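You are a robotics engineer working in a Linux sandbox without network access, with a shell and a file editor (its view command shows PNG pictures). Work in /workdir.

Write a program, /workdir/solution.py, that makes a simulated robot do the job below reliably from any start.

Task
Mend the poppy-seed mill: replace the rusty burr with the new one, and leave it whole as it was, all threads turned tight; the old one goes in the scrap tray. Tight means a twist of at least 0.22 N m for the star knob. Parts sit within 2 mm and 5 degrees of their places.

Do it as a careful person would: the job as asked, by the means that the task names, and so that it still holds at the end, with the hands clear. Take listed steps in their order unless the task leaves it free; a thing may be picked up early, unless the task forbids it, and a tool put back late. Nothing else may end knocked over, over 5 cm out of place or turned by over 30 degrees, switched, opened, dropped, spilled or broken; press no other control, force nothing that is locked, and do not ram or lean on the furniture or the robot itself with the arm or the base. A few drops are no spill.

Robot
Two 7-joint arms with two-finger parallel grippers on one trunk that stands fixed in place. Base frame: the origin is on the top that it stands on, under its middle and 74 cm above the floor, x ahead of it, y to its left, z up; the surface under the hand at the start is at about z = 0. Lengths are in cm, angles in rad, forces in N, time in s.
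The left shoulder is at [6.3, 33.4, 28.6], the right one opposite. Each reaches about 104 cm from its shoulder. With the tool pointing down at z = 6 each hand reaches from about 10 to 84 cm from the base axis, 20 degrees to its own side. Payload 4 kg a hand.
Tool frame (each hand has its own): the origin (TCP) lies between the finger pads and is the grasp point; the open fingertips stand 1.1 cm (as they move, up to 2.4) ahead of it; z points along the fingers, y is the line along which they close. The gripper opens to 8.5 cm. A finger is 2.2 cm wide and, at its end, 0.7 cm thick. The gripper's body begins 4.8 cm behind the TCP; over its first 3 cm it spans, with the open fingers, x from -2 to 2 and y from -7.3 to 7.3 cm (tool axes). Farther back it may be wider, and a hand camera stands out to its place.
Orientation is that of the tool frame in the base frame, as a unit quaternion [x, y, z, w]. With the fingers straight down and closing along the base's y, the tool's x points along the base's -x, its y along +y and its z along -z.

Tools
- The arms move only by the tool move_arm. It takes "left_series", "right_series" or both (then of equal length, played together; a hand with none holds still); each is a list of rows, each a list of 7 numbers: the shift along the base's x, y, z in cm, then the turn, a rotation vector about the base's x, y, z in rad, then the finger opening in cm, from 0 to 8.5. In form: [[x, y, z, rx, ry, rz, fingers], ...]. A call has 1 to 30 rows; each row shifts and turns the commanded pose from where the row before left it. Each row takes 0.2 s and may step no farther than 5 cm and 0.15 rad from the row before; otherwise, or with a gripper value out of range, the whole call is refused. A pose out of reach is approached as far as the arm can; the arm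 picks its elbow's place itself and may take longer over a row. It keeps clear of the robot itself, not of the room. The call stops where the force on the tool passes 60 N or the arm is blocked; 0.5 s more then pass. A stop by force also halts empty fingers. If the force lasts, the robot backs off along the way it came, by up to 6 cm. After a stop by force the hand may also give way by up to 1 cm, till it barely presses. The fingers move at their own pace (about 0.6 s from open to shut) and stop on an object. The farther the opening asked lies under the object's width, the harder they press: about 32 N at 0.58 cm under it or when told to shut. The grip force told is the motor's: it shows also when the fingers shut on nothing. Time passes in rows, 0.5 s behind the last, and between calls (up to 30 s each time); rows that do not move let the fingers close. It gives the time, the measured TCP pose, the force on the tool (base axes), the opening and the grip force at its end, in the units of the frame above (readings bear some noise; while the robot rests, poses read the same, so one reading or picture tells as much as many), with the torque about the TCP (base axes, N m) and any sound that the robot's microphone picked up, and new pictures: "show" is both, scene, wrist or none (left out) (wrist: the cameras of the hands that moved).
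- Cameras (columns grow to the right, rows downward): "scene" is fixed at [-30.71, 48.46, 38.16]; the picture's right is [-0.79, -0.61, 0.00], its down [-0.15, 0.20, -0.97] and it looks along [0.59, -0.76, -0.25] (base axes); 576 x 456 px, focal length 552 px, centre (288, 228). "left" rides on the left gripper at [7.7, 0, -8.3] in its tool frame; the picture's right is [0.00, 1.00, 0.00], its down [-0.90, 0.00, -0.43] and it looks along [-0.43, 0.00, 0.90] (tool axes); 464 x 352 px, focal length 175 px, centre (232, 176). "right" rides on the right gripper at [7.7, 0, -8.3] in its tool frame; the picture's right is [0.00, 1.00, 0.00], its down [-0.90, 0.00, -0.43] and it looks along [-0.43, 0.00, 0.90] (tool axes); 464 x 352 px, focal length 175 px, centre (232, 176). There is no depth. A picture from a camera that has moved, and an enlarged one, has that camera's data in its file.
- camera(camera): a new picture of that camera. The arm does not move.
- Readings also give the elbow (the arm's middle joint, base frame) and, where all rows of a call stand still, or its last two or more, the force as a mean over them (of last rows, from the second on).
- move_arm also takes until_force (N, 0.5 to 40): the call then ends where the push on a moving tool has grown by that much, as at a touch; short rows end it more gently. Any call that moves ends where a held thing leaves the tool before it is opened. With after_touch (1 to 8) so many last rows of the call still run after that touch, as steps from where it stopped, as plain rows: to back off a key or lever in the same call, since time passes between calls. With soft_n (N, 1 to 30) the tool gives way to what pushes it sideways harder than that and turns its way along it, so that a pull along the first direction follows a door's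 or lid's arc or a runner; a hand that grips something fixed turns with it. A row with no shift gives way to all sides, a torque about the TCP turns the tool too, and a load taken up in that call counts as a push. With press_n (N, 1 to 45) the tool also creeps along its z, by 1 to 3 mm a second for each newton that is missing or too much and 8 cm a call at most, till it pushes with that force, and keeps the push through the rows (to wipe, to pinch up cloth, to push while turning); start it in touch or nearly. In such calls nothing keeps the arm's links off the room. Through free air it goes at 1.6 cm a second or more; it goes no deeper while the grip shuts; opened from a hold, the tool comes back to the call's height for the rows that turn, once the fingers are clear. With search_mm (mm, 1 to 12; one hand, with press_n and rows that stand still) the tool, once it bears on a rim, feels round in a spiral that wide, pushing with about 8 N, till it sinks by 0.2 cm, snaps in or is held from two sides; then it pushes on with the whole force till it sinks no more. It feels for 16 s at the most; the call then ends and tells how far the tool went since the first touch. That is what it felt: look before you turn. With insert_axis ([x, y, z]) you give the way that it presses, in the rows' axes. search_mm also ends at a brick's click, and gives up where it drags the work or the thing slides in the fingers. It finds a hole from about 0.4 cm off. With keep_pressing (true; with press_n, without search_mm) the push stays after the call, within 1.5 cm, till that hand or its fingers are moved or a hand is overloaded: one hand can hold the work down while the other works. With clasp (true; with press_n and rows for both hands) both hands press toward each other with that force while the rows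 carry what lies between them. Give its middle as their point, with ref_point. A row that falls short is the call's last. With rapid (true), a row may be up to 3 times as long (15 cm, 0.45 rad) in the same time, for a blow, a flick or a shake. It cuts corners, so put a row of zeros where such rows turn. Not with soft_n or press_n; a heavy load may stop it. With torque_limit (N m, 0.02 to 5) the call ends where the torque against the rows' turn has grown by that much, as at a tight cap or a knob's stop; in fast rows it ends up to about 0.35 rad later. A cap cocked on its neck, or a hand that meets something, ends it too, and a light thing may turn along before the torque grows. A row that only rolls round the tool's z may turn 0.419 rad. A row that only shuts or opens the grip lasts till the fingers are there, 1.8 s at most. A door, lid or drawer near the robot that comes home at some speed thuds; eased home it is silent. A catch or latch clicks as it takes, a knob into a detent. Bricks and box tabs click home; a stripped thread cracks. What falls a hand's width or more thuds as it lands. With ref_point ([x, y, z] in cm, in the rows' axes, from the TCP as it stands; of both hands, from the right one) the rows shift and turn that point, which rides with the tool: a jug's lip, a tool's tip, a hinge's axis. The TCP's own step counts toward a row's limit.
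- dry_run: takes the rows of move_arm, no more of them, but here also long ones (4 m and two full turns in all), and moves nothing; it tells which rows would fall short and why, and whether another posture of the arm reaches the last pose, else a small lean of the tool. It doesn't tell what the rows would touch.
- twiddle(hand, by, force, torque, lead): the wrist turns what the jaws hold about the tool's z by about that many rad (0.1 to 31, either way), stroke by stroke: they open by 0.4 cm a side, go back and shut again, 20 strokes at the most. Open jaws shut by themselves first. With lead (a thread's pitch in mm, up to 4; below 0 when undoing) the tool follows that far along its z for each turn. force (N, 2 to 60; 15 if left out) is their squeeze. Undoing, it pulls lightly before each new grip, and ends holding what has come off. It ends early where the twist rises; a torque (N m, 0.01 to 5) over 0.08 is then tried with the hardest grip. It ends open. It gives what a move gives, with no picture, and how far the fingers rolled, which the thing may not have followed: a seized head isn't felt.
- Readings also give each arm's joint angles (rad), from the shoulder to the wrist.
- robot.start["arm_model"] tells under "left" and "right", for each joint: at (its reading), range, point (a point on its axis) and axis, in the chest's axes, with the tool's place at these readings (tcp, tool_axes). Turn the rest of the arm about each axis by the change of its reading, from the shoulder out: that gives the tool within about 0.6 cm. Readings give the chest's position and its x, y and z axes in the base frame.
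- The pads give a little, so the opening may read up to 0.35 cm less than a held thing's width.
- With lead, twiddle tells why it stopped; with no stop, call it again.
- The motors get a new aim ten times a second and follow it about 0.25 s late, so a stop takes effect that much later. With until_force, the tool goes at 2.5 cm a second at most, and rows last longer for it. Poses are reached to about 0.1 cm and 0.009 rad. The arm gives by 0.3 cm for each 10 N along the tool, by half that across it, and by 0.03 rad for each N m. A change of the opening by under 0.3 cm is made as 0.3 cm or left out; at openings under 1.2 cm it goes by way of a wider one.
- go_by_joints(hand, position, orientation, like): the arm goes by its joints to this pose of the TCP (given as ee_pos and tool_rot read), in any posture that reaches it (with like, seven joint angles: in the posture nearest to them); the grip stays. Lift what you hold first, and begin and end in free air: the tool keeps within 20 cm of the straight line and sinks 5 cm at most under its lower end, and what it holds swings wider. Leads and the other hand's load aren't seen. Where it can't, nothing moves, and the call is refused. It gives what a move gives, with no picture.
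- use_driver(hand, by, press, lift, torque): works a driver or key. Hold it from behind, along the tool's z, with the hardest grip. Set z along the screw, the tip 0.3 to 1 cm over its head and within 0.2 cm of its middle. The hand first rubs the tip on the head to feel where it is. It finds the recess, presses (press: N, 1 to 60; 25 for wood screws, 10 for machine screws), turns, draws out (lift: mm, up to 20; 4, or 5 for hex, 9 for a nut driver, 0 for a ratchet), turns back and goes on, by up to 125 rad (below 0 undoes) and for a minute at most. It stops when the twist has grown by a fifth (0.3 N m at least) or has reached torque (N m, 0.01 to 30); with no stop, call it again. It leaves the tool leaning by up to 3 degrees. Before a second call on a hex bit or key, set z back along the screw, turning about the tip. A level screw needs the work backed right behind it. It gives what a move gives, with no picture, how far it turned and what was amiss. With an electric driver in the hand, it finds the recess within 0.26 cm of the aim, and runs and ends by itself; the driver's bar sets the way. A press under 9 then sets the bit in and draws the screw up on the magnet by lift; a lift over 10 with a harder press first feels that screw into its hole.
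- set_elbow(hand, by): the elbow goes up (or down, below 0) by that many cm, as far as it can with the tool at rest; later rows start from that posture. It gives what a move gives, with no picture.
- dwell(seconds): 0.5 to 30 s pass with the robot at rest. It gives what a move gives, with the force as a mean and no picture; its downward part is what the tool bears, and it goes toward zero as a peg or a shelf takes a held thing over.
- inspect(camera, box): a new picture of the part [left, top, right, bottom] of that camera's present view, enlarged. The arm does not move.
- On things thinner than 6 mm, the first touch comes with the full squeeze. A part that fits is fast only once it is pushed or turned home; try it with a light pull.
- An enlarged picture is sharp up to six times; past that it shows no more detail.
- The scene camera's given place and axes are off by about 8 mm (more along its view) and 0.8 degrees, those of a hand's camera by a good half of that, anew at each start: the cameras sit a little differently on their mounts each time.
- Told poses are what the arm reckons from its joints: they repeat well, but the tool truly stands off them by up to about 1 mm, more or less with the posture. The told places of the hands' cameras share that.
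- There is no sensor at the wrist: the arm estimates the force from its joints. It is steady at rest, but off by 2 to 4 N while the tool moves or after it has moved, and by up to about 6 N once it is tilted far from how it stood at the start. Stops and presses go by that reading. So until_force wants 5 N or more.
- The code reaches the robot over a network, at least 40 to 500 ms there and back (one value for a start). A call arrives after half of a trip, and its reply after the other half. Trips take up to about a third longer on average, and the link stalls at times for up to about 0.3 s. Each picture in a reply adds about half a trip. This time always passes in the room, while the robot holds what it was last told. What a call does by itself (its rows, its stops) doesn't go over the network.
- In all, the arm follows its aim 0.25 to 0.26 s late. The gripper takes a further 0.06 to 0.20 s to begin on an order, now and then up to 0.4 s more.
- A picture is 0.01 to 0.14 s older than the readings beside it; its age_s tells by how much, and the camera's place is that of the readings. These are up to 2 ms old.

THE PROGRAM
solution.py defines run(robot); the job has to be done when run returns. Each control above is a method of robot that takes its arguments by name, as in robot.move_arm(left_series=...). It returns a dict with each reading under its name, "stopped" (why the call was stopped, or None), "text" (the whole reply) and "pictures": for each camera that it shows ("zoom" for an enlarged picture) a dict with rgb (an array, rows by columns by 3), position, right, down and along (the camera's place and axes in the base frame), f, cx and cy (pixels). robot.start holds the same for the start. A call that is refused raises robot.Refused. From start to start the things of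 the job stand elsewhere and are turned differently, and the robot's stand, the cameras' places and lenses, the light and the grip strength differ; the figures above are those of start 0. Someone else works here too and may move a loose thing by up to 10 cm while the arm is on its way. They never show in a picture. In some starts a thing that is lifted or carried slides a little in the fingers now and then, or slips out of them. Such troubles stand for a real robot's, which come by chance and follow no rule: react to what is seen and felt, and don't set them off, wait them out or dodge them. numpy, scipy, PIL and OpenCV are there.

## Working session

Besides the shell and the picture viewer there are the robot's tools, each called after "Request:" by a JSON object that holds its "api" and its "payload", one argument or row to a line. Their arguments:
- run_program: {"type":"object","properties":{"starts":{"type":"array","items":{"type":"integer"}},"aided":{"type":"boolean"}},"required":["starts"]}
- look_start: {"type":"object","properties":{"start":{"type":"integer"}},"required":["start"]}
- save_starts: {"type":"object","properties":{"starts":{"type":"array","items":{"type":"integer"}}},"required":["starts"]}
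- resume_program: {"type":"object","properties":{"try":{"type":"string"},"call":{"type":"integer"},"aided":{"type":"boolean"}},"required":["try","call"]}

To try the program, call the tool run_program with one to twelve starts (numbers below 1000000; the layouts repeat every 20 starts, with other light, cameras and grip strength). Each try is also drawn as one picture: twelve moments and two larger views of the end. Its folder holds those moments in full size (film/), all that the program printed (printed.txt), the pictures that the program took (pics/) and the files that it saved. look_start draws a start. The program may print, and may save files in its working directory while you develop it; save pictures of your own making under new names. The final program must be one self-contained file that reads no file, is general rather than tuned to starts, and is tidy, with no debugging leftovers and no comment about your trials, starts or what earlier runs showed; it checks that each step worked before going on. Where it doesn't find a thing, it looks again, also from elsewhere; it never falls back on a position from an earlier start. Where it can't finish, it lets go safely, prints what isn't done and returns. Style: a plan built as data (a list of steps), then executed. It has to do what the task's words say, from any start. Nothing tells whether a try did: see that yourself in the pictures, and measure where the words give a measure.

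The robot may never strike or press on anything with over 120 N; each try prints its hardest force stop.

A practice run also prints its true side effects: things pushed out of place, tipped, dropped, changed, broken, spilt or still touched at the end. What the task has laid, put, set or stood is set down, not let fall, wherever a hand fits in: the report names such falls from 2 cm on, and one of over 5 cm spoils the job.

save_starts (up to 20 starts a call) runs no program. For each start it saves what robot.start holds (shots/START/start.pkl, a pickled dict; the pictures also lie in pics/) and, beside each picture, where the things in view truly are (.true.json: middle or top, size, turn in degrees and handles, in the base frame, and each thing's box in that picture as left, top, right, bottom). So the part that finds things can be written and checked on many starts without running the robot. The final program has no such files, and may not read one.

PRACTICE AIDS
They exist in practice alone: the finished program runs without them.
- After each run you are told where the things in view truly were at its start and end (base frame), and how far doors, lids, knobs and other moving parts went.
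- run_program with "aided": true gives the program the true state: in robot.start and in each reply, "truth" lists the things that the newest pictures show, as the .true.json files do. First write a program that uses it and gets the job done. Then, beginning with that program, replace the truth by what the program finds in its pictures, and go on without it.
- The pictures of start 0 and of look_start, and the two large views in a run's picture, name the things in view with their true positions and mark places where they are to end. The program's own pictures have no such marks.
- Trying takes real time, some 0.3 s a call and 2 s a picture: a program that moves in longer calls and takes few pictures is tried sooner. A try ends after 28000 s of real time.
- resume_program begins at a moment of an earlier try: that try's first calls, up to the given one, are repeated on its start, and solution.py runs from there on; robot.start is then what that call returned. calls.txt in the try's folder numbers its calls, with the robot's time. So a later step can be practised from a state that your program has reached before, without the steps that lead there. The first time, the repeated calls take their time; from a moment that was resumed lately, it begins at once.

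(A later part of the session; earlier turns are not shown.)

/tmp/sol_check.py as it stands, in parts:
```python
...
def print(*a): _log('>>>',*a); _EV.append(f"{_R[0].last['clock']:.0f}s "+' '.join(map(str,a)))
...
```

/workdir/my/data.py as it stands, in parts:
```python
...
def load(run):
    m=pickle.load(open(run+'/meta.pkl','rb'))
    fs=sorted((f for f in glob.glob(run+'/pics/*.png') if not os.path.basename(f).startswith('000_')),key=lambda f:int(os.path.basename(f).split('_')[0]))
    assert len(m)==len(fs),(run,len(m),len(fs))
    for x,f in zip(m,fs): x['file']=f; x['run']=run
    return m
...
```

View /workdir/start0/pics/000_scene.png

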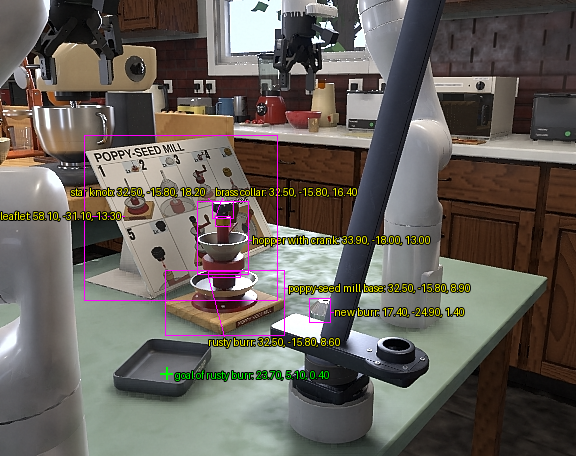

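```bash
cd /workdir; for s in 102 103 110; do echo "--- $s"; grep -n "S[0-9]* p\|=====\|>>>" runs/016_start$s/log.txt | cut -c1-170 | head -40; done
```

```text
--- 102
1:===== find the mill, the scrap tray and the new burr
7:    S0 p3 mill loose g9 merit 0.00 at [32.5, 67.5, 0.0] tilt 0.0 err [16.1, 77.4, 0.0] yaw 30.0 0.3s
8:    S1 p4 mill loose g9 merit 0.16 at [31.2, 50.56, -0.13] tilt 0.1 err [14.8, 60.46, -0.13] yaw -28.3 0.8s
9:    S2 p5 mill loose g9 merit 0.75 at [16.89, -9.56, 0.36] tilt 1.0 err [0.49, 0.34, 0.36] yaw -1.3 0.5s
10:    S3 p7 scrap tray loose g18 merit 0.42 at [30.74, 14.86, -0.57] tilt 0.2 err [1.14, 0.86, -0.57] yaw 1.0 0.5s
11:    S4 p8 scrap tray loose g18 merit 0.34 at [6.59, 33.72, 0.09] tilt 0.1 err [-23.01, 19.72, 0.09] yaw -86.1 0.4s
12:    S5 p9 scrap tray loose g18 merit 0.58 at [-1.59, -1.01, 0.42] tilt 0.3 err [-31.19, -15.01, 0.42] yaw -65.6 0.5s
13:    S6 p11 new burr loose g1 merit 0.78 at [37.15, -8.35, 0.52] tilt 0.7 err [0.55, 0.05, 0.52] 0.1s
20:    S7 p12 mill loose g1 merit 0.55 at [17.0, -9.92, 0.19] tilt 1.2 err [0.6, -0.02, 0.19] yaw 0.0 0.3s
21:    S8 p14 mill loose g9 merit 0.60 at [16.94, -9.93, 0.23] tilt 1.2 err [0.54, -0.03, 0.23] yaw 30.8 0.9s
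22:    S9 p15 hopper mill g36 merit 0.78 at [16.92, -9.79, 9.24] tilt 0.1 err [0.53, 0.12, 1.04] yaw -0.0 0.8s
23:    S10 p16 star knob mill g6 merit 0.42 at [16.87, -9.81, 17.15] tilt 0.2 err [0.47, 0.09, 0.2] yaw -15.2 0.2s
24:===== unscrew the star knob and set it aside
28:    S11 p18 mill loose g1 merit 0.42 at [16.94, -10.31, -0.12] tilt 0.5 err [0.54, -0.41, -0.12] yaw 35.2 0.3s
29:    S12 p20 mill loose g9 merit 0.47 at [16.96, -10.28, 0.07] tilt 0.6 err [0.56, -0.38, 0.07] yaw 43.8 0.9s
30:    S13 p21 mill loose g9 merit 0.00 at [33.0, -70.0, 0.0] tilt 0.0 err [16.6, -60.1, 0.0] yaw -14.2 0.1s
31:    S14 p22 mill loose g9 merit 0.00 at [79.5, -5.0, 0.0] tilt 0.0 err [63.1, 4.9, 0.0] yaw -14.2 0.2s
32:    S15 p23 mill loose g9 merit 0.13 at [44.79, -31.79, -0.06] tilt 0.2 err [28.39, -21.89, -0.06] yaw -14.9 0.6s
35:    S16 p25 mill loose g1 merit 0.57 at [16.66, -9.59, 0.26] tilt 1.0 err [0.26, 0.31, 0.26] yaw -44.5 0.3s
38:    S17 p27 mill loose g1 merit 0.48 at [15.6, -10.24, 0.1] tilt 0.6 err [-0.8, -0.34, 0.1] yaw -44.1 0.3s
39:    S18 p29 mill loose g9 merit 0.00 at [22.5, -70.0, 0.0] tilt 0.0 err [6.1, -60.1, 0.0] yaw 0.5 0.2s
40:    S19 p30 mill loose g9 merit 0.58 at [15.78, -9.81, 0.34] tilt 0.8 err [-0.62, 0.09, 0.34] yaw 36.0 0.9s
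43:    S20 p32 mill loose g1 merit 0.46 at [16.03, -9.63, -0.07] tilt 0.2 err [-0.37, 0.27, -0.07] yaw 33.0 0.3s
44:    S21 p34 mill loose g9 merit 0.41 at [30.09, -68.89, 0.01] tilt 0.5 err [13.69, -58.99, 0.01] yaw -8.6 0.2s
45:    S22 p35 mill loose g9 merit 0.55 at [16.35, -9.53, -0.55] tilt 0.5 err [-0.05, 0.37, -0.55] yaw 32.0 0.8s
47:    S23 p36 mill loose g1 merit 0.48 at [16.15, -9.79, 0.0] tilt 0.0 err [-0.25, 0.11, 0.0] yaw 30.8 0.3s
48:    S24 p38 mill loose g9 merit 0.35 at [25.25, -69.23, -0.0] tilt 0.0 err [8.85, -59.33, -0.0] yaw -13.8 0.2s
49:    S25 p39 mill loose g9 merit 0.43 at [16.14, -9.81, 0.0] tilt 0.0 err [-0.26, 0.09, 0.0] yaw -0.8 0.8s
50:    S26 p40 mill loose g9 merit 0.15 at [51.85, -35.54, -0.0] tilt 0.0 err [35.45, -25.64, -0.0] yaw -35.3 0.5s
53:    S27 p41 mill loose g1 merit 0.52 at [16.34, -9.97, 0.0] tilt 0.0 err [-0.06, -0.07, 0.0] yaw 32.5 0.3s
54:    S28 p43 mill loose g9 merit 0.55 at [16.33, -9.97, 0.0] tilt 0.1 err [-0.07, -0.07, 0.0] yaw -45.0 1.0s
55:    S29 p44 star knob mill g6 merit 0.85 at [16.46, -9.99, 17.29] tilt 0.0 err [0.06, -0.09, 0.34] yaw -0.4 0.2s
66:    S30 p45 star knob hand g6 merit 0.85 at [44.12, 9.93, 6.99] tilt 0.1 err [0.12, -0.07, 0.24] yaw 0.0 0.1s
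72:    S31 p46 star knob loose g1 merit 0.74 at [44.0, 9.94, 0.01] tilt 0.0 err [-0.0, -0.06, -0.04] yaw -0.6 0.1s
73:===== set the brass collar aside
77:    S32 p47 mill loose g1 merit 0.55 at [16.3, -9.96, 0.0] tilt 0.0 err [-0.1, -0.06, 0.0] yaw 44.9 0.3s
78:    S33 p49 mill loose g9 merit 0.58 at [16.31, -9.97, 0.0] tilt 0.0 err [-0.09, -0.07, 0.0] yaw -0.7 0.9s
79:    S34 p50 brass collar mill g1 merit 0.87 at [16.42, -10.03, 16.0] tilt 0.0 err [0.02, -0.03, 0.2] 0.1s
90:>>> set the brass collar aside: it slipped out of the fingers
96:    S35 p51 brass collar mill g1 merit 0.15 at [16.35, -9.89, 16.75] tilt 0.0 err [-27.95, 4.51, 16.75] 0.1s
--- 103
1:===== find the mill, the scrap tray and the new burr
6:    S0 p3 mill loose g9 merit 0.27 at [33.98, 57.84, 0.03] tilt 0.0 err [-3.02, 54.44, 0.03] yaw 24.2 0.6s
7:    S1 p4 mill loose g9 merit 0.73 at [37.63, 3.69, 0.03] tilt 0.3 err [0.63, 0.29, 0.03] yaw -28.7 1.0s
8:    S2 p6 scrap tray loose g18 merit 0.53 at [15.71, 2.97, -0.08] tilt 0.3 err [0.91, 0.47, -0.08] yaw 4.0 0.4s
9:    S3 p7 scrap tray loose g18 merit 0.38 at [6.31, 33.59, -0.04] tilt 0.1 err [-8.49, 31.09, -0.04] yaw -17.8 0.4s
10:    S4 p8 scrap tray loose g18 merit 0.43 at [-1.45, -4.32, -0.11] tilt 0.2 err [-16.25, -6.82, -0.11] yaw 5.1 0.4s
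11:    S5 p9 scrap tray loose g18 merit 0.55 at [80.22, 11.05, 0.03] tilt 0.4 err [65.42, 8.55, 0.03] yaw -85.7 0.4s
12:    S6 p11 new burr loose g1 merit 0.00 at [16.5, 69.5, 0.0] tilt 0.0 err [-4.3, 93.3, 0.0] 0.0s
13:    S7 p11 new burr loose g49 merit 0.00 at [15.48, 69.5, 2.79] tilt 133.0 err [-5.32, 93.3, 2.79] 0.3s
14:    S8 p12 new burr loose g1 merit 0.00 at [40.5, 69.5, 0.0] tilt 0.0 err [19.7, 93.3, 0.0] 0.0s
15:    S9 p12 new burr loose g49 merit 0.00 at [39.48, 69.5, 2.79] tilt 133.0 err [18.68, 93.3, 2.79] 0.3s
16:    S10 p13 new burr loose g1 merit 0.00 at [47.0, 35.5, 0.0] tilt 0.0 err [26.2, 59.3, 0.0] 0.0s
17:    S11 p13 new burr loose g49 merit 0.00 at [45.98, 35.5, 2.79] tilt 133.0 err [25.18, 59.3, 2.79] 0.4s
18:    S12 p14 new burr loose g1 merit 0.18 at [57.83, -2.69, -0.03] tilt 0.1 err [37.03, 21.11, -0.03] 0.1s
19:    S13 p14 new burr loose g49 merit 0.62 at [57.02, -4.2, 2.81] tilt 94.2 err [36.22, 19.6, 2.81] 1.1s
20:    S14 p16 new burr loose g1 merit 0.80 at [20.17, -23.54, -0.03] tilt 0.2 err [-0.63, 0.26, -0.03] 0.1s
27:    S15 p17 mill loose g1 merit 0.62 at [37.56, 3.57, -0.03] tilt 0.4 err [0.56, 0.17, -0.03] yaw -30.0 0.3s
28:    S16 p18 hopper mill g36 merit 0.72 at [37.55, 3.57, 9.01] tilt 0.2 err [0.6, 0.22, 0.81] yaw -0.5 0.8s
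29:    S17 p19 star knob mill g6 merit 0.77 at [37.46, 3.5, 16.97] tilt 0.2 err [0.46, 0.1, 0.02] yaw 0.3 0.2s
30:===== unscrew the star knob and set it aside
34:    S18 p21 mill loose g1 merit 0.63 at [37.33, 2.86, -0.0] tilt 0.4 err [0.33, -0.54, -0.0] yaw -32.5 0.3s
37:    S19 p23 mill loose g1 merit 0.68 at [37.25, 3.98, -0.02] tilt 0.4 err [0.25, 0.58, -0.02] yaw -29.8 0.3s
40:    S20 p25 mill loose g1 merit 0.62 at [36.17, 3.47, 0.02] tilt 0.6 err [-0.83, 0.07, 0.02] yaw -31.0 0.4s
43:    S21 p27 mill loose g1 merit 0.59 at [36.76, 4.02, -0.1] tilt 0.5 err [-0.24, 0.62, -0.1] yaw -29.3 0.3s
45:    S22 p28 mill loose g1 merit 0.59 at [36.91, 3.4, -0.0] tilt 0.0 err [-0.09, 0.0, -0.0] yaw -29.7 0.3s
48:    S23 p29 mill loose g1 merit 0.65 at [36.95, 3.44, -0.0] tilt 0.0 err [-0.05, 0.04, -0.0] yaw -28.0 0.3s
49:    S24 p30 star knob mill g6 merit 0.86 at [36.96, 3.43, 17.02] tilt 0.0 err [-0.04, 0.03, 0.07] yaw -0.1 0.2s
63:    S25 p31 star knob hand g6 merit 0.87 at [26.95, -9.1, 6.75] tilt 0.3 err [-0.05, 0.0, -0.0] yaw 0.5 0.2s
69:    S26 p32 star knob loose g1 merit 0.80 at [26.8, -9.27, -0.0] tilt 0.0 err [-0.1, 0.03, -0.05] yaw -0.1 0.1s
70:===== set the brass collar aside
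74:    S27 p33 mill loose g1 merit 0.56 at [36.93, 3.43, 0.0] tilt 0.0 err [-0.07, 0.03, 0.0] yaw -27.4 0.3s
75:    S28 p34 brass collar mill g1 merit 0.94 at [37.0, 3.36, 15.84] tilt 0.0 err [0.0, 0.06, 0.04] 0.1s
84:    S29 p35 brass collar hand g1 merit 0.90 at [32.03, -17.06, 7.03] tilt 0.5 err [0.03, 0.04, 0.03] 0.1s
90:    S30 p36 brass collar loose g1 merit 0.89 at [32.07, -16.97, 0.0] tilt 0.0 err [-0.03, 0.03, 0.0] 0.1s
91:===== set the hopper aside
96:    S31 p37 mill loose g1 merit 0.60 at [36.92, 3.4, -0.0] tilt 0.0 err [-0.08, -0.0, -0.0] yaw -29.7 0.3s
97:    S32 p38 hopper mill g1 merit 0.55 at [36.94, 3.37, 9.01] tilt 0.0 err [-0.02, 0.02, 0.81] yaw -0.2 0.2s
105:    S33 p39 hopper hand g1 merit 0.90 at [42.0, 20.03, 6.03] tilt 0.8 err [-0.03, 0.02, 0.03] yaw -0.0 0.1s
111:    S34 p40 hopper loose g1 merit 0.87 at [42.02, 19.98, -0.0] tilt 0.0 err [-0.01, -0.03, -0.0] yaw 0.2 0.1s
112:===== lay the rusty burr in the scrap tray
--- 110
1:===== find the mill, the scrap tray and the new burr
6:    S0 p3 mill loose g9 merit 0.29 at [82.35, 9.33, -0.26] tilt 0.2 err [61.45, 14.83, -0.26] yaw -27.9 0.2s
7:    S1 p4 mill loose g9 merit 0.21 at [32.69, 57.4, -0.09] tilt 0.1 err [11.79, 62.9, -0.09] yaw 5.9 0.6s
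8:    S2 p5 mill loose g9 merit 0.72 at [20.23, -5.04, -0.59] tilt 0.5 err [-0.67, 0.46, -0.59] yaw 7.0 0.9s
9:    S3 p7 scrap tray loose g18 merit 0.87 at [23.52, 14.14, 0.84] tilt 0.1 err [-0.38, 0.74, 0.84] yaw -0.1 0.4s
10:    S4 p9 new burr loose g1 merit 0.25 at [-9.37, 27.98, -0.0] tilt 0.1 err [-38.57, 56.28, -0.0] 0.1s
11:    S5 p9 new burr loose g49 merit 0.33 at [-10.47, 26.0, 2.91] tilt 90.9 err [-39.67, 54.3, 2.91] 0.9s
12:    S6 p10 new burr loose g1 merit 0.00 at [38.0, 69.5, 0.0] tilt 0.0 err [8.8, 97.8, 0.0] 0.0s
13:    S7 p10 new burr loose g49 merit 0.00 at [36.98, 69.5, 2.79] tilt 133.0 err [7.78, 97.8, 2.79] 0.3s
14:    S8 p11 new burr loose g1 merit 0.21 at [39.13, 3.28, -0.02] tilt 0.0 err [9.93, 31.58, -0.02] 0.1s
15:    S9 p11 new burr loose g49 merit 0.56 at [38.64, 0.94, 3.17] tilt 96.1 err [9.44, 29.24, 3.17] 0.9s
16:    S10 p12 new burr loose g1 merit 0.00 at [43.5, 36.0, 0.0] tilt 0.0 err [14.3, 64.3, 0.0] 0.0s
17:    S11 p12 new burr loose g49 merit 0.02 at [44.25, 33.41, 2.78] tilt 87.7 err [15.05, 61.71, 2.78] 0.5s
18:    S12 p14 new burr loose g1 merit 0.84 at [28.75, -28.33, 0.46] tilt 0.1 err [-0.45, -0.03, 0.46] 0.1s
25:    S13 p15 mill loose g1 merit 0.70 at [20.56, -5.03, -0.61] tilt 0.4 err [-0.34, 0.47, -0.61] yaw -0.2 0.3s
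26:    S14 p16 hopper mill g36 merit 0.81 at [20.4, -5.08, 8.54] tilt 0.1 err [-0.47, 0.44, 0.34] yaw -0.3 0.8s
27:    S15 p17 star knob mill g6 merit 0.84 at [20.59, -5.15, 16.4] tilt 0.2 err [-0.31, 0.35, -0.55] yaw -0.3 0.2s
28:===== unscrew the star knob and set it aside
32:    S16 p19 mill loose g1 merit 0.74 at [21.26, -5.02, -0.52] tilt 0.5 err [0.36, 0.48, -0.52] yaw -0.7 0.3s
35:    S17 p21 mill loose g1 merit 0.75 at [20.25, -5.33, -0.56] tilt 0.4 err [-0.65, 0.17, -0.56] yaw -0.9 0.3s
38:    S18 p23 mill loose g1 merit 0.75 at [20.95, -6.11, -0.59] tilt 0.4 err [0.05, -0.61, -0.59] yaw 0.3 0.3s
41:    S19 p25 mill loose g1 merit 0.78 at [20.7, -5.88, -0.67] tilt 0.2 err [-0.2, -0.38, -0.67] yaw -0.4 0.3s
43:    S20 p26 mill loose g1 merit 0.77 at [20.81, -5.48, -0.0] tilt 0.0 err [-0.09, 0.02, -0.0] yaw -0.0 0.3s
46:    S21 p27 mill loose g1 merit 0.77 at [20.87, -5.51, 0.0] tilt 0.0 err [-0.03, -0.01, 0.0] yaw -0.2 0.3s
47:    S22 p28 star knob mill g6 merit 0.88 at [20.88, -5.51, 17.05] tilt 0.0 err [-0.02, -0.01, 0.1] yaw -0.3 0.2s
60:    S23 p29 star knob hand g6 merit 0.88 at [38.95, 17.06, 6.83] tilt 0.2 err [-0.05, -0.04, -0.02] yaw -0.0 0.1s
66:    S24 p30 star knob loose g1 merit 0.81 at [38.95, 17.01, 0.0] tilt 0.0 err [0.05, 0.01, -0.05] yaw -0.4 0.1s
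67:===== set the brass collar aside
71:    S25 p31 mill loose g1 merit 0.69 at [20.9, -5.49, 0.0] tilt 0.0 err [-0.0, 0.01, 0.0] yaw 1.9 0.3s
72:    S26 p32 brass collar mill g1 merit 0.89 at [20.95, -5.51, 15.88] tilt 0.0 err [0.05, -0.01, 0.08] 0.1s
83:    S27 p33 brass collar hand g1 merit 0.90 at [46.04, 19.09, 7.1] tilt 0.2 err [0.04, -0.01, 0.1] 0.1s
89:    S28 p34 brass collar loose g1 merit 0.67 at [46.02, 19.12, -0.0] tilt 0.0 err [0.02, 0.02, -0.0] 0.1s
90:===== set the hopper aside
95:    S29 p35 mill loose g1 merit 0.69 at [20.87, -5.49, 0.0] tilt 0.0 err [-0.03, 0.01, 0.0] yaw 0.0 0.2s
96:    S30 p36 hopper mill g1 merit 0.73 at [20.92, -5.52, 8.36] tilt 0.0 err [0.05, 0.0, 0.16] yaw 0.1 0.1s
107:    S31 p37 hopper hand g1 merit 0.91 at [56.98, 15.04, 6.86] tilt 0.8 err [-0.05, -0.07, 0.06] yaw 0.3 0.1s
113:    S32 p38 hopper loose g1 merit 0.89 at [57.04, 15.06, 0.0] tilt 0.0 err [0.01, -0.05, 0.0] yaw -0.1 0.1s
114:===== lay the rusty burr in the scrap tray
118:    S33 p39 mill loose g1 merit 0.87 at [20.9, -5.43, 0.0] tilt 0.0 err [0.0, 0.07, 0.0] yaw -0.0 0.2s
119:    S34 p40 rusty burr mill g1 merit 0.80 at [20.89, -5.44, 7.23] tilt 0.0 err [-0.01, 0.06, 0.03] 0.1s
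```

```bash
cd /workdir; cat my/data.py my/mont.py; ls runs/016_start102/pics | head -12; python3 my/mont.py /tmp/a.png 4 1 runs/016_start102/pics/00[0-9]_{left,right}.png runs/016_start103/pics/00[0-9]_{left,right}.png 2>&1 | tail -2; ls runs/016_start103/pics | head
```

```text
import pickle,glob,os,numpy as np
from PIL import Image
def load(run):
    m=pickle.load(open(run+'/meta.pkl','rb'))
    fs=sorted((f for f in glob.glob(run+'/pics/*.png') if not os.path.basename(f).startswith('000_')),key=lambda f:int(os.path.basename(f).split('_')[0]))
    assert len(m)==len(fs),(run,len(m),len(fs))
    for x,f in zip(m,fs): x['file']=f; x['run']=run
    return m
def rgb(x): return np.array(Image.open(x['file']).convert('RGB'))
def pic(x): return dict(x['c'],rgb=rgb(x))
RUNS=['runs/011_start0','runs/011_start3']+['runs/013_start%d'%k for k in(1,2,4,5,6,7)]
import sys
from PIL import Image
def mont(files,out,cols=3,scale=1):
    ims=[Image.open(f).convert('RGB') for f in files]
    w=max(i.width for i in ims);h=max(i.height for i in ims)
    w=int(w*scale);h=int(h*scale)
    rows=(len(ims)+cols-1)//cols
    W=Image.new('RGB',(w*cols,h*rows))
    for k,i in enumerate(ims):
        if scale!=1: i=i.resize((int(i.width*scale),int(i.height*scale)),Image.LANCZOS)
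        W.paste(i,(w*(k%cols),h*(k//cols)))
    W.save(out)
if __name__=='__main__':
    mont(sys.argv[4:],sys.argv[1],int(sys.argv[2]),float(sys.argv[3]))
000_left.json
000_left.png
000_right.json
000_right.png
000_scene.json
000_scene.png
005_left.json
005_left.png
006_right.json
006_right.png
007_left.json
007_left.png
000_left.json
000_left.png
000_right.json
000_right.png
000_scene.json
000_scene.png
004_left.json
004_left.png
005_right.json
005_right.png
```

```bash
cd /workdir; F=""; for s in 102 103 110 105; do F="$F $(ls runs/016_start$s/pics/*_{left,right}.png | grep -v 000_ | sort | head -2 | tr '\n' ' ')"; done; python3 my/mont.py /tmp/a.png 4 1 $F; python3 my/sv.py /tmp/b.png 4 016_102:3 016_102:5 016_103:2 016_103:5 016_103:13 016_110:9 016_102:8 016_103:22 016_103:1 016_102:27 016_102:21 016_110:21
```

```text
(no output)
```

View /tmp/a.png

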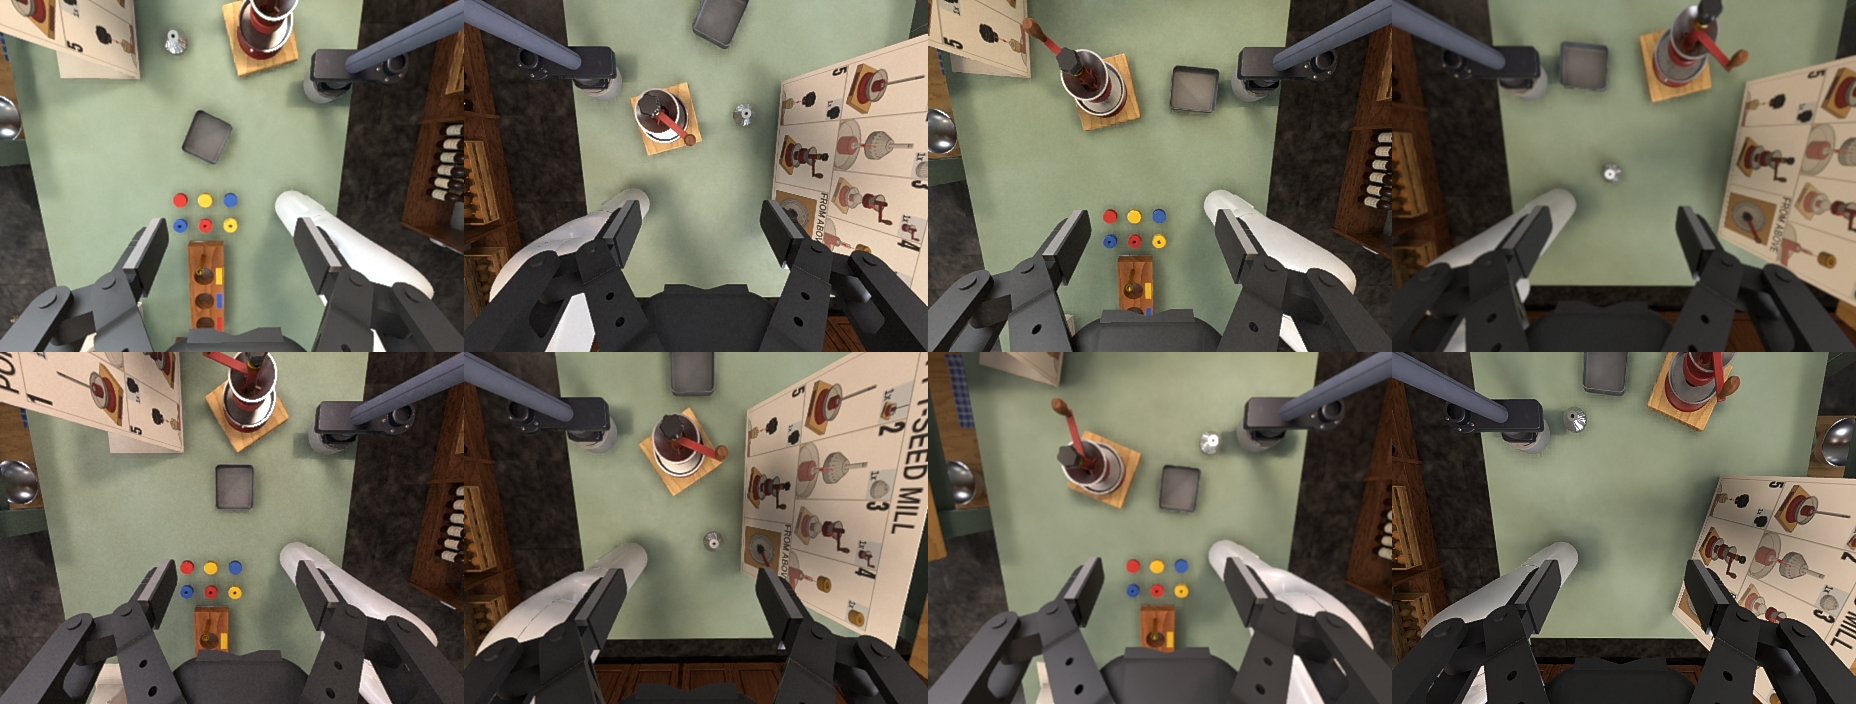

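View /tmp/b.png

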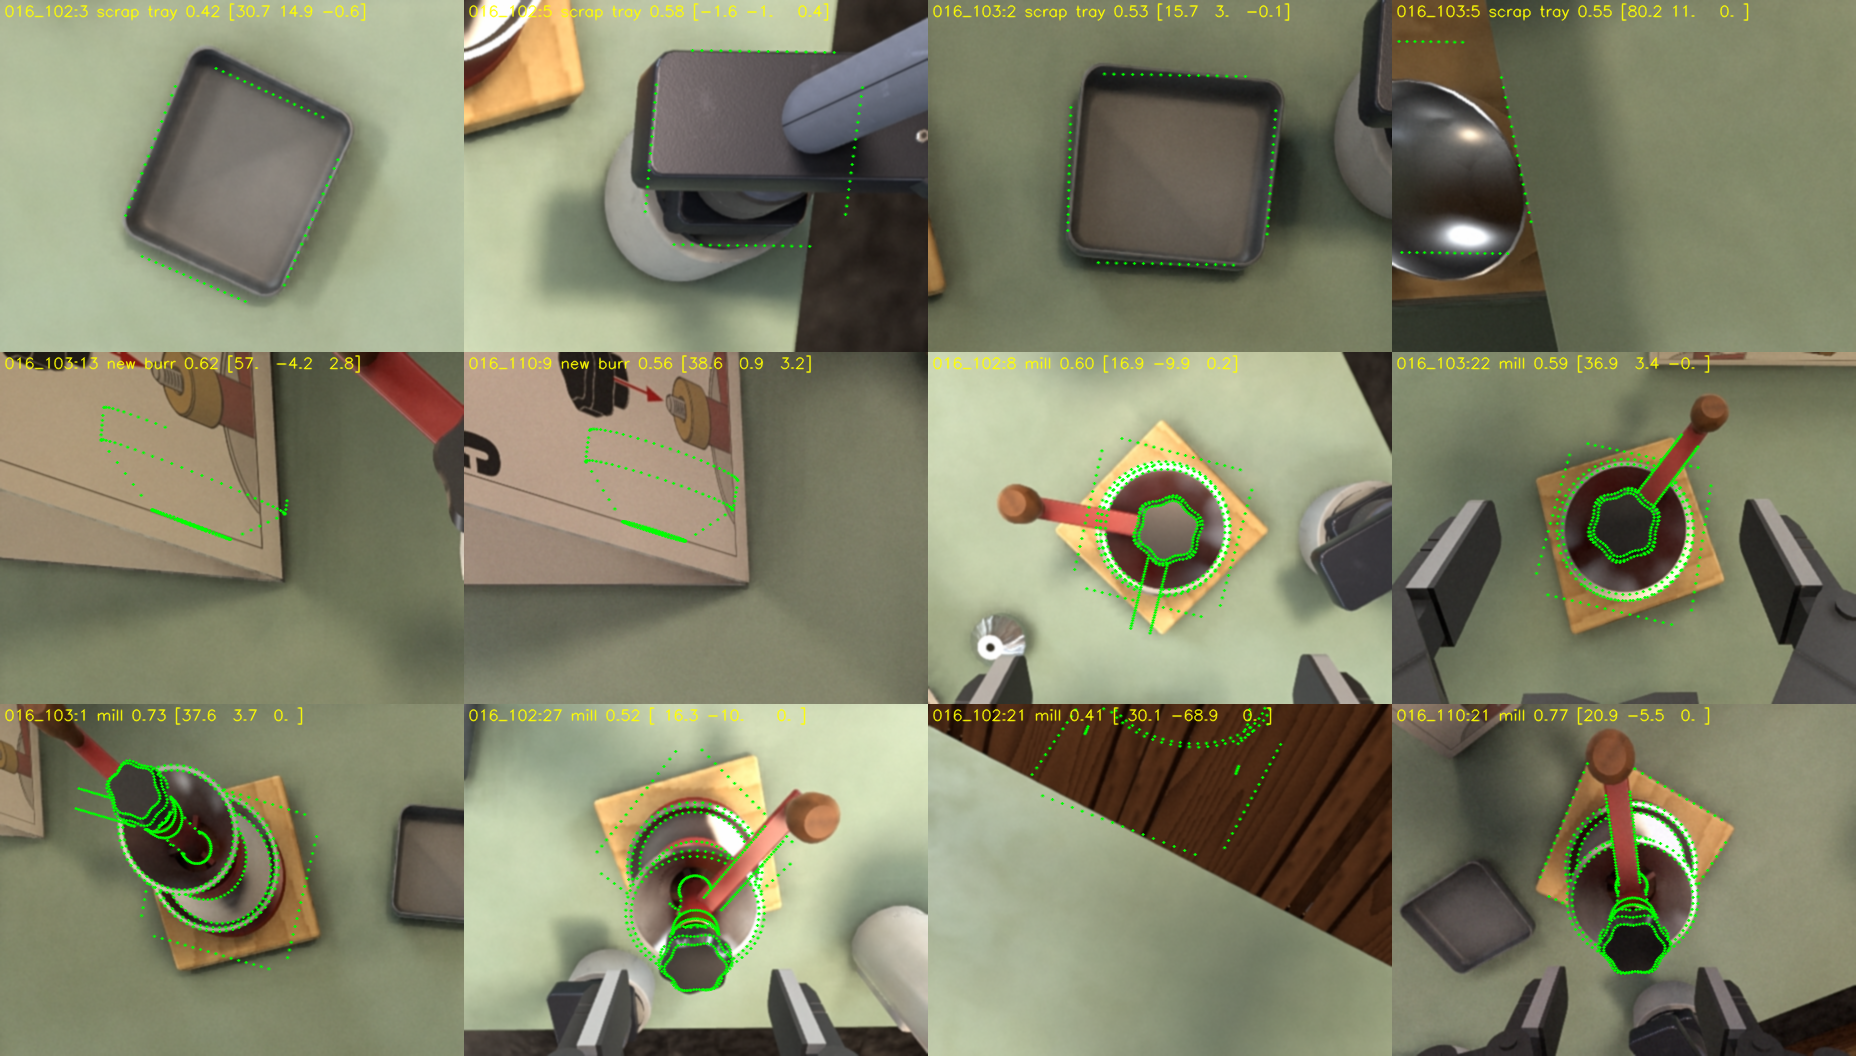

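```bash
cd /workdir; sed -n '114,215p' runs/016_start110/log.txt | sed 's/ q\[[^]]*\]//' | cut -c1-210; python3 - <<'E'
import json,glob
for s in range(0,20,3):
    for f in glob.glob(f'/workdir/shots/{s}/**/*scene.true.json',recursive=True):
        print(s,[(t['name'],t.get('size')) for t in json.load(open(f)) if 'tray' in t['name'] or 'base' in t['name']] if isinstance(json.load(open(f)),list) else list(json.load(open(f))))
E
```

```text
===== lay the rusty burr in the scrap tray
    route l 2 (np.float64(1.76), [21.2, -5.2, 22.7, -2.4, 0.7], 'cruise', 23, False) 0.4s
    route l 2 (np.float64(1.76), [21.2, -5.2, 22.7, -2.4, 0.7], 'cruise', 23, False) 0.4s
  #95 372.0 move l  -> [21.13, -5.19, 22.67] h-135 l41 F[0.9, -2.0, -0.1] Tz-0.18 w7.72/0  
    S33 p39 mill loose g1 merit 0.87 at [20.9, -5.43, 0.0] tilt 0.0 err [0.0, 0.07, 0.0] yaw -0.0 0.2s
    S34 p40 rusty burr mill g1 merit 0.80 at [20.89, -5.44, 7.23] tilt 0.0 err [-0.01, 0.06, 0.03] 0.1s
  #98 373.3 move l  -> [21.16, -5.18, 22.66] h-135 l41 F[0.8, -2.0, -0.2] Tz-0.17 w7.72/0  
  #99 379.5 move l {'until_force': 12} -> [21.22, -5.19, 8.84] h-135 l41 F[0.3, -1.2, -0.3] Tz-0.16 w7.72/0  
  #100 380.3 move l  -> [21.22, -5.19, 8.88] h-135 l41 F[0.3, -1.3, -0.2] Tz-0.17 w7.72/0  
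  #101 381.1 move l  -> [21.18, -5.14, 9.04] h-135 l41 F[0.1, -1.4, -0.6] Tz-0.25 w7.72/0  
  #102 382.7 move l  -> [21.18, -5.15, 9.04] h-135 l41 F[0.6, -1.2, -0.9] Tz-0.29 w5.56/34  
  #103 388.9 move l {'until_force': 15} -> [21.19, -5.17, 22.79] h-135 l41 F[1.1, -0.9, -2.3] Tz-0.14 w5.56/34  
    route l 1 (np.float64(1.37), [23.9, 14.2, 9.2, -3.1, 0.7], 'cruise', 27, False) 0.1s
  #104 392.8 move l  -> [23.89, 14.22, 9.28] h-180 l41 F[-1.5, -1.8, -2.5] Tz-0.12 w5.56/34  
    S35 p41 rusty burr hand g1 merit 0.89 at [23.45, 14.22, 7.53] tilt 0.5 err [0.05, 0.02, 0.03] 0.1s
    S36 p42 scrap tray loose g1 merit 0.00 at [23.52, 14.14, 0.0] tilt 0.0 err [-0.38, 0.74, 0.0] yaw -0.1 0.1s
    S37 p44 scrap tray loose g18 merit 0.31 at [3.2, 35.28, 0.0] tilt 0.0 err [-20.7, 21.88, 0.0] yaw -57.4 0.5s
    S38 p45 scrap tray loose g18 merit 0.40 at [0.79, 0.28, -0.0] tilt 0.0 err [-23.11, -13.12, -0.0] yaw -69.9 0.4s
    S39 p46 scrap tray loose g18 merit 0.86 at [-11.1, -11.23, -0.0] tilt 0.0 err [-35.0, -24.63, -0.0] yaw -89.8 0.4s
    route l 1 None 0.1s
>>> lay the rusty burr in the scrap tray: the left hand finds no way
    route l 1 (np.float64(0.4), [28.4, 10.2, 8.8, 3.7, 0.7], 'cruise', 9, False) 0.3s
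  #111 397.7 move l  -> [28.42, 10.23, 8.9] h-150 l41 F[-0.5, -1.5, -3.6] Tz-0.16 w5.56/34  
    S40 p47 rusty burr hand g1 merit 0.90 at [28.02, 10.0, 7.1] tilt 0.6 err [0.02, 0.0, 0.0] 0.1s
  #113 398.7 move l  -> [28.4, 10.21, 8.81] h-150 l41 F[-0.3, -2.3, -3.5] Tz-0.22 w5.56/34  
  #114 401.6 move l {'until_force': 8} -> [28.38, 10.24, 4.05] h-150 l41 F[-0.6, -2.3, -2.4] Tz-0.2 w5.56/34 stopped in row 11 (left hand): the force on the tool changed by as much as was asked; the commanded p
  #115 402.9 move l {'until_force': 6} -> [28.4, 10.24, 4.05] h-150 l41 F[0.5, -0.9, -3.1] Tz-0.08 w5.56/34 stopped in row 3 (left hand): the force on the tool changed by as much as was asked; the commanded pos
  #116 403.9 move l {'until_force': 6} -> [28.39, 10.23, 4.05] h-150 l41 F[0.4, -1.0, -2.6] Tz-0.18 w5.56/34 stopped in row 2 (left hand): the force on the tool changed by as much as was asked; the commanded po
  #117 405.1 move l  -> [28.39, 10.23, 4.06] h-150 l41 F[0.4, -1.8, 0.0] Tz-0.24 w7.21/0  
  #118 407.6 dwel r {'seconds': 2.0} -> [31.91, -45.05, 39.99] h30 l0 F[-0.9, 0.5, 0.0] Tz0.01 w8.52/0  
  #119 409.2 move l  -> [28.38, 10.26, 8.75] h-150 l41 F[0.1, -0.1, -0.1] Tz-0.05 w7.21/0  
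    route l 1 (np.float64(0.0), [31.7, 12.2, 27.6, -2.6, 0.4], 'cruise', 28, False) 0.1s
    route l 1 (np.float64(0.0), [31.7, 12.2, 27.6, -2.6, 0.4], 'cruise', 28, False) 0.1s
  #120 412.3 move l  -> [31.8, 12.28, 27.54] h-150 l20 F[1.6, -0.4, 1.3] Tz-0.03 w8.52/0  
    S41 p48 rusty burr mill g1 merit 0.19 at [20.91, -5.43, 7.14] tilt 0.0 err [-6.99, -15.43, 4.94] 0.1s
    S42 p50 rusty burr loose g1 merit 0.45 at [27.92, 10.02, 0.0] tilt 0.0 err [0.02, 0.02, -2.2] 0.1s
    S43 p50 rusty burr loose g49 merit 0.73 at [27.97, 10.02, 3.37] tilt 176.8 err [0.07, 0.02, 1.17] 1.3s
    route l 2 (np.float64(3.45), [27.4, 9.7, 11.0, -2.7, -0.5], 'cruise', 28, False) 0.7s
    route l 2 (np.float64(4.63), [28.0, 10.0, 11.1, -3.2, 0.0], 'cruise', 28, False) 1.3s
    route l 2 None 1.4s
    route l 2 None 1.3s
    route l 2 None 0.8s
    route l 2 (np.float64(3.45), [27.4, 9.7, 11.0, -2.7, -0.5], 'cruise', 28, False) 0.7s
  #124 424.2 move l  -> [27.42, 9.8, 10.95] h-154 l-28 F[2.1, 1.7, -1.0] Tz0.23 w7.72/0  
    S44 p51 rusty burr loose g1 merit 0.77 at [27.92, 9.96, 3.4] tilt 179.3 err [0.02, -0.04, 1.2] 0.1s
  #126 425.2 move l  -> [27.43, 9.73, 10.94] h-148 l-28 F[2.0, 1.0, -0.9] Tz0.05 w7.72/0  
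  #127 428.6 move l {'until_force': 12} -> [27.4, 9.74, 3.97] h-148 l-28 F[2.8, -0.2, -0.8] Tz0.29 w7.72/0  
    S45 p52 rusty burr loose g1 merit 0.68 at [27.92, 9.93, 3.43] tilt 179.4 err [0.02, -0.07, 1.23] 0.1s
  #129 429.7 move l  -> [27.48, 9.63, 3.93] h-145 l-28 F[1.2, 1.1, -0.2] Tz0.2 w7.72/0  
  #130 430.5 move l  -> [27.48, 9.64, 4.03] h-145 l-28 F[1.9, 0.2, 0.0] Tz0.33 w7.72/0  
  #131 431.2 move l  -> [27.41, 9.56, 4.04] h-145 l-28 F[0.5, -0.6, -0.6] Tz0.27 w7.72/0  
  #132 432.9 move l  -> [27.41, 9.56, 4.03] h-145 l-28 F[1.4, -0.1, 0.1] Tz0.14 w5.59/34  
  #133 436.3 move l {'until_force': 15} -> [27.41, 9.52, 11.07] h-145 l-28 F[2.1, -0.4, -5.1] Tz0.52 w5.59/34  
    route l 1 (np.float64(2.78), [-9.2, -11.7, 10.9, -3.4, 1.0], 'cruise', 36, False) 0.1s
  #134 443.1 move l  -> [-9.15, -11.72, 19.38] h165 l57 F[-1.7, -0.1, -3.5] Tz-0.02 w5.59/34  
  #135 444.3 move l  -> [-9.19, -11.73, 10.98] h165 l57 F[-0.8, -1.1, -5.2] Tz-0.04 w5.59/34  
    S46 p53 rusty burr hand g1 merit 0.41 at [-9.67, -11.6, 10.01] tilt 95.2 TRUE [-9.8, -11.6, 10.3] tilt 85 yaw -106.0 0.1s
    S47 p54 scrap tray loose g1 merit 0.00 at [-11.1, -11.23, 0.0] tilt 0.0 err [-35.0, -24.63, 0.0] yaw -89.8 0.0s
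    S48 p56 scrap tray loose g18 merit 0.00 at [-8.5, -16.5, 0.0] tilt 0.0 err [-32.4, -29.9, 0.0] yaw 0.2 0.3s
    S49 p57 scrap tray loose g18 merit 0.28 at [-6.58, -2.63, -0.0] tilt 0.0 err [-30.48, -16.03, -0.0] yaw -16.9 0.3s
    S50 p58 scrap tray loose g18 merit 0.00 at [-10.0, -30.0, 0.0] tilt 0.0 err [-33.9, -43.4, 0.0] yaw 0.2 0.2s
>>> lay the rusty burr in the scrap tray: the scrap tray doesn't show where it should
    route l 1 (np.float64(2.82), [29.6, 11.0, 10.8, 3.7, 1.0], 'cruise', 36, False) 0.1s
  #142 453.1 move l  -> [29.66, 10.95, 22.01] h-150 l57 F[-0.5, -2.9, -3.0] Tz-0.18 w5.56/32  
  #143 454.4 move l  -> [29.7, 10.94, 10.84] h-150 l57 F[-1.7, -1.3, -2.5] Tz-0.08 w5.56/32  
    S51 p59 rusty burr hand g1 merit 0.34 at [29.28, 10.76, 8.87] tilt 95.7 TRUE [29.6, 10.9, 9.2] tilt 95 yaw -60.0 0.1s
  #145 455.4 move l  -> [29.72, 11.0, 10.84] h-150 l57 F[-2.0, -1.2, -3.5] Tz-0.12 w5.56/32  
  #146 457.8 move l {'until_force': 8} -> [29.75, 10.95, 6.57] h-150 l57 F[-1.0, -0.5, 2.0] Tz-0.14 w5.56/32  
  #147 459.0 move l {'until_force': 6} -> [29.77, 10.98, 6.58] h-150 l57 F[-0.1, -0.9, -2.7] Tz-0.21 w5.56/32 stopped in row 3 (left hand): the force on the tool changed by as much as was asked; the commanded p
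  #148 460.0 move l {'until_force': 6} -> [29.73, 10.93, 6.59] h-150 l57 F[-0.1, -1.0, -4.2] Tz-0.15 w5.56/32 stopped in row 2 (left hand): the force on the tool changed by as much as was asked; the commanded p
  #149 461.2 move l  -> [29.8, 10.99, 6.6] h-150 l57 F[0.4, -1.4, -0.8] Tz-0.24 w7.21/0  
  #150 463.9 dwel r {'seconds': 2.0} -> [31.91, -45.05, 39.99] h30 l0 F[-0.9, 0.4, -0.2] Tz0.0 w8.52/0  
  #151 465.5 move l  -> [29.79, 10.97, 10.83] h-150 l57 F[-1.6, -1.8, -0.2] Tz-0.2 w7.21/0  
    route l 1 (np.float64(0.52), [-7.3, -13.4, 27.6, -3.7, 0.4], 'cruise', 28, False) 0.1s
    route l 1 (np.float64(0.52), [-7.3, -13.4, 27.6, -3.7, 0.4], 'cruise', 28, False) 0.1s
  #152 471.5 move l  -> [-7.18, -13.34, 27.57] h150 l20 F[0.9, -0.4, -1.7] Tz0.06 w8.48/0  
    S52 p61 scrap tray loose g18 merit 0.95 at [23.61, 13.4, 0.0] tilt 0.0  0.4s
    route l 1 (np.float64(0.52), [33.1, 8.6, 27.6, 2.6, 0.4], 'cruise', 28, False) 0.1s
    route l 1 (np.float64(0.52), [33.1, 8.6, 27.6, 2.6, 0.4], 'cruise', 28, False) 0.1s
  #155 476.5 move l  -> [33.28, 8.61, 27.53] h150 l20 F[0.3, -1.1, 0.6] Tz0.05 w8.48/0  
    S53 p62 rusty burr mill g1 merit 0.18 at [20.94, -5.45, 7.73] tilt 0.0 TRUE [31.7, 14.5, 1.8] tilt 133 yaw -135.0 0.1s
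    S54 p64 rusty burr loose g1 merit 0.45 at [31.36, 15.41, 0.0] tilt 0.0 TRUE [31.7, 14.5, 1.8] tilt 133 yaw -135.0 0.1s
    S55 p64 rusty burr loose g49 merit 0.82 at [31.35, 15.45, 2.73] tilt 131.6 TRUE [31.7, 14.5, 1.8] tilt 133 yaw -135.0 1.5s
    route l 2 None 0.1s
    route l 2 (np.float64(3.94), [31.5, 15.1, 10.7, 5.2, 0.0], 'cruise', 28, False) 0.2s
    route l 2 (np.float64(4.73), [31.8, 14.5, 10.5, 8.3, 0.5], 'cruise', 36, False) 0.4s
    route l 2 (np.float64(6.35), [31.5, 15.1, 10.7, 8.3, 0.0], 'cruise', 28, False) 0.4s
    route l 2 None 0.1s
    route l 2 (np.float64(3.94), [31.5, 15.1, 10.7, 5.2, 0.0], 'cruise', 28, False) 0.2s
  #159 486.1 move l  -> [31.7, 14.97, 10.65] h-65 l0 F[-0.1, -0.9, -0.1] Tz0.1 w7.68/0  
    S56 p65 rusty burr loose g1 merit 0.82 at [31.34, 15.43, 2.83] tilt 132.2 TRUE [31.7, 14.5, 1.8] tilt 133 yaw -135.0 0.1s
  #161 487.9 move l  -> [31.55, 14.92, 10.61] h-67 l0 F[1.0, -1.2, -1.1] Tz0.25 w7.68/0  
  #162 491.2 move l {'until_force': 12} -> [31.56, 14.93, 3.77] h-67 l0 F[2.3, -0.1, -0.9] Tz0.08 w7.68/0  
    S57 p66 rusty burr loose g1 merit 0.82 at [31.34, 15.39, 2.86] tilt 132.8 TRUE [31.7, 14.5, 1.8] tilt 133 yaw -135.0 0.1s
  #164 492.2 move l  -> [31.57, 14.92, 3.77] h-67 l0 F[2.4, -0.2, 0.2] Tz0.1 w7.68/0  
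  #165 493.0 move l  -> [31.52, 14.97, 3.86] h-67 l0 F[1.1, -1.4, -1.0] Tz0.09 w7.68/0  
  #166 493.8 move l  -> [31.53, 14.96, 3.83] h-66 l-0 F[1.1, -0.7, 0.4] Tz0.16 w7.68/0  
  #167 494.6 move l  -> [31.46, 15.06, 3.8] h-67 l-0 F[2.2, 0.2, -1.0] Tz0.19 w7.68/0  
  #168 496.3 move l  -> [31.52, 14.98, 4.15] h-67 l-0 F[2.1, -0.7, 11.6] Tz-0.05 w5.53/34  
  #169 499.6 move l {'until_force': 15} -> [31.48, 15.03, 10.65] h-67 l-0 F[1.2, 0.0, -5.5] Tz-0.04 w5.53/34  
    route l 1 (np.float64(1.12), [25.3, 14.4, 10.9, -2.6, 1.0], 'cruise', 16, False) 0.2s
  #170 504.4 move l  -> [25.34, 14.47, 10.89] h-150 l57 F[-1.5, -1.6, -2.7] Tz-0.21 w5.53/34  
0 ['time_s', 'things']
3 ['time_s', 'things']
6 ['time_s', 'things']
9 ['time_s', 'things']
12 ['time_s', 'things']
15 ['time_s', 'things']
18 ['time_s', 'things']
```

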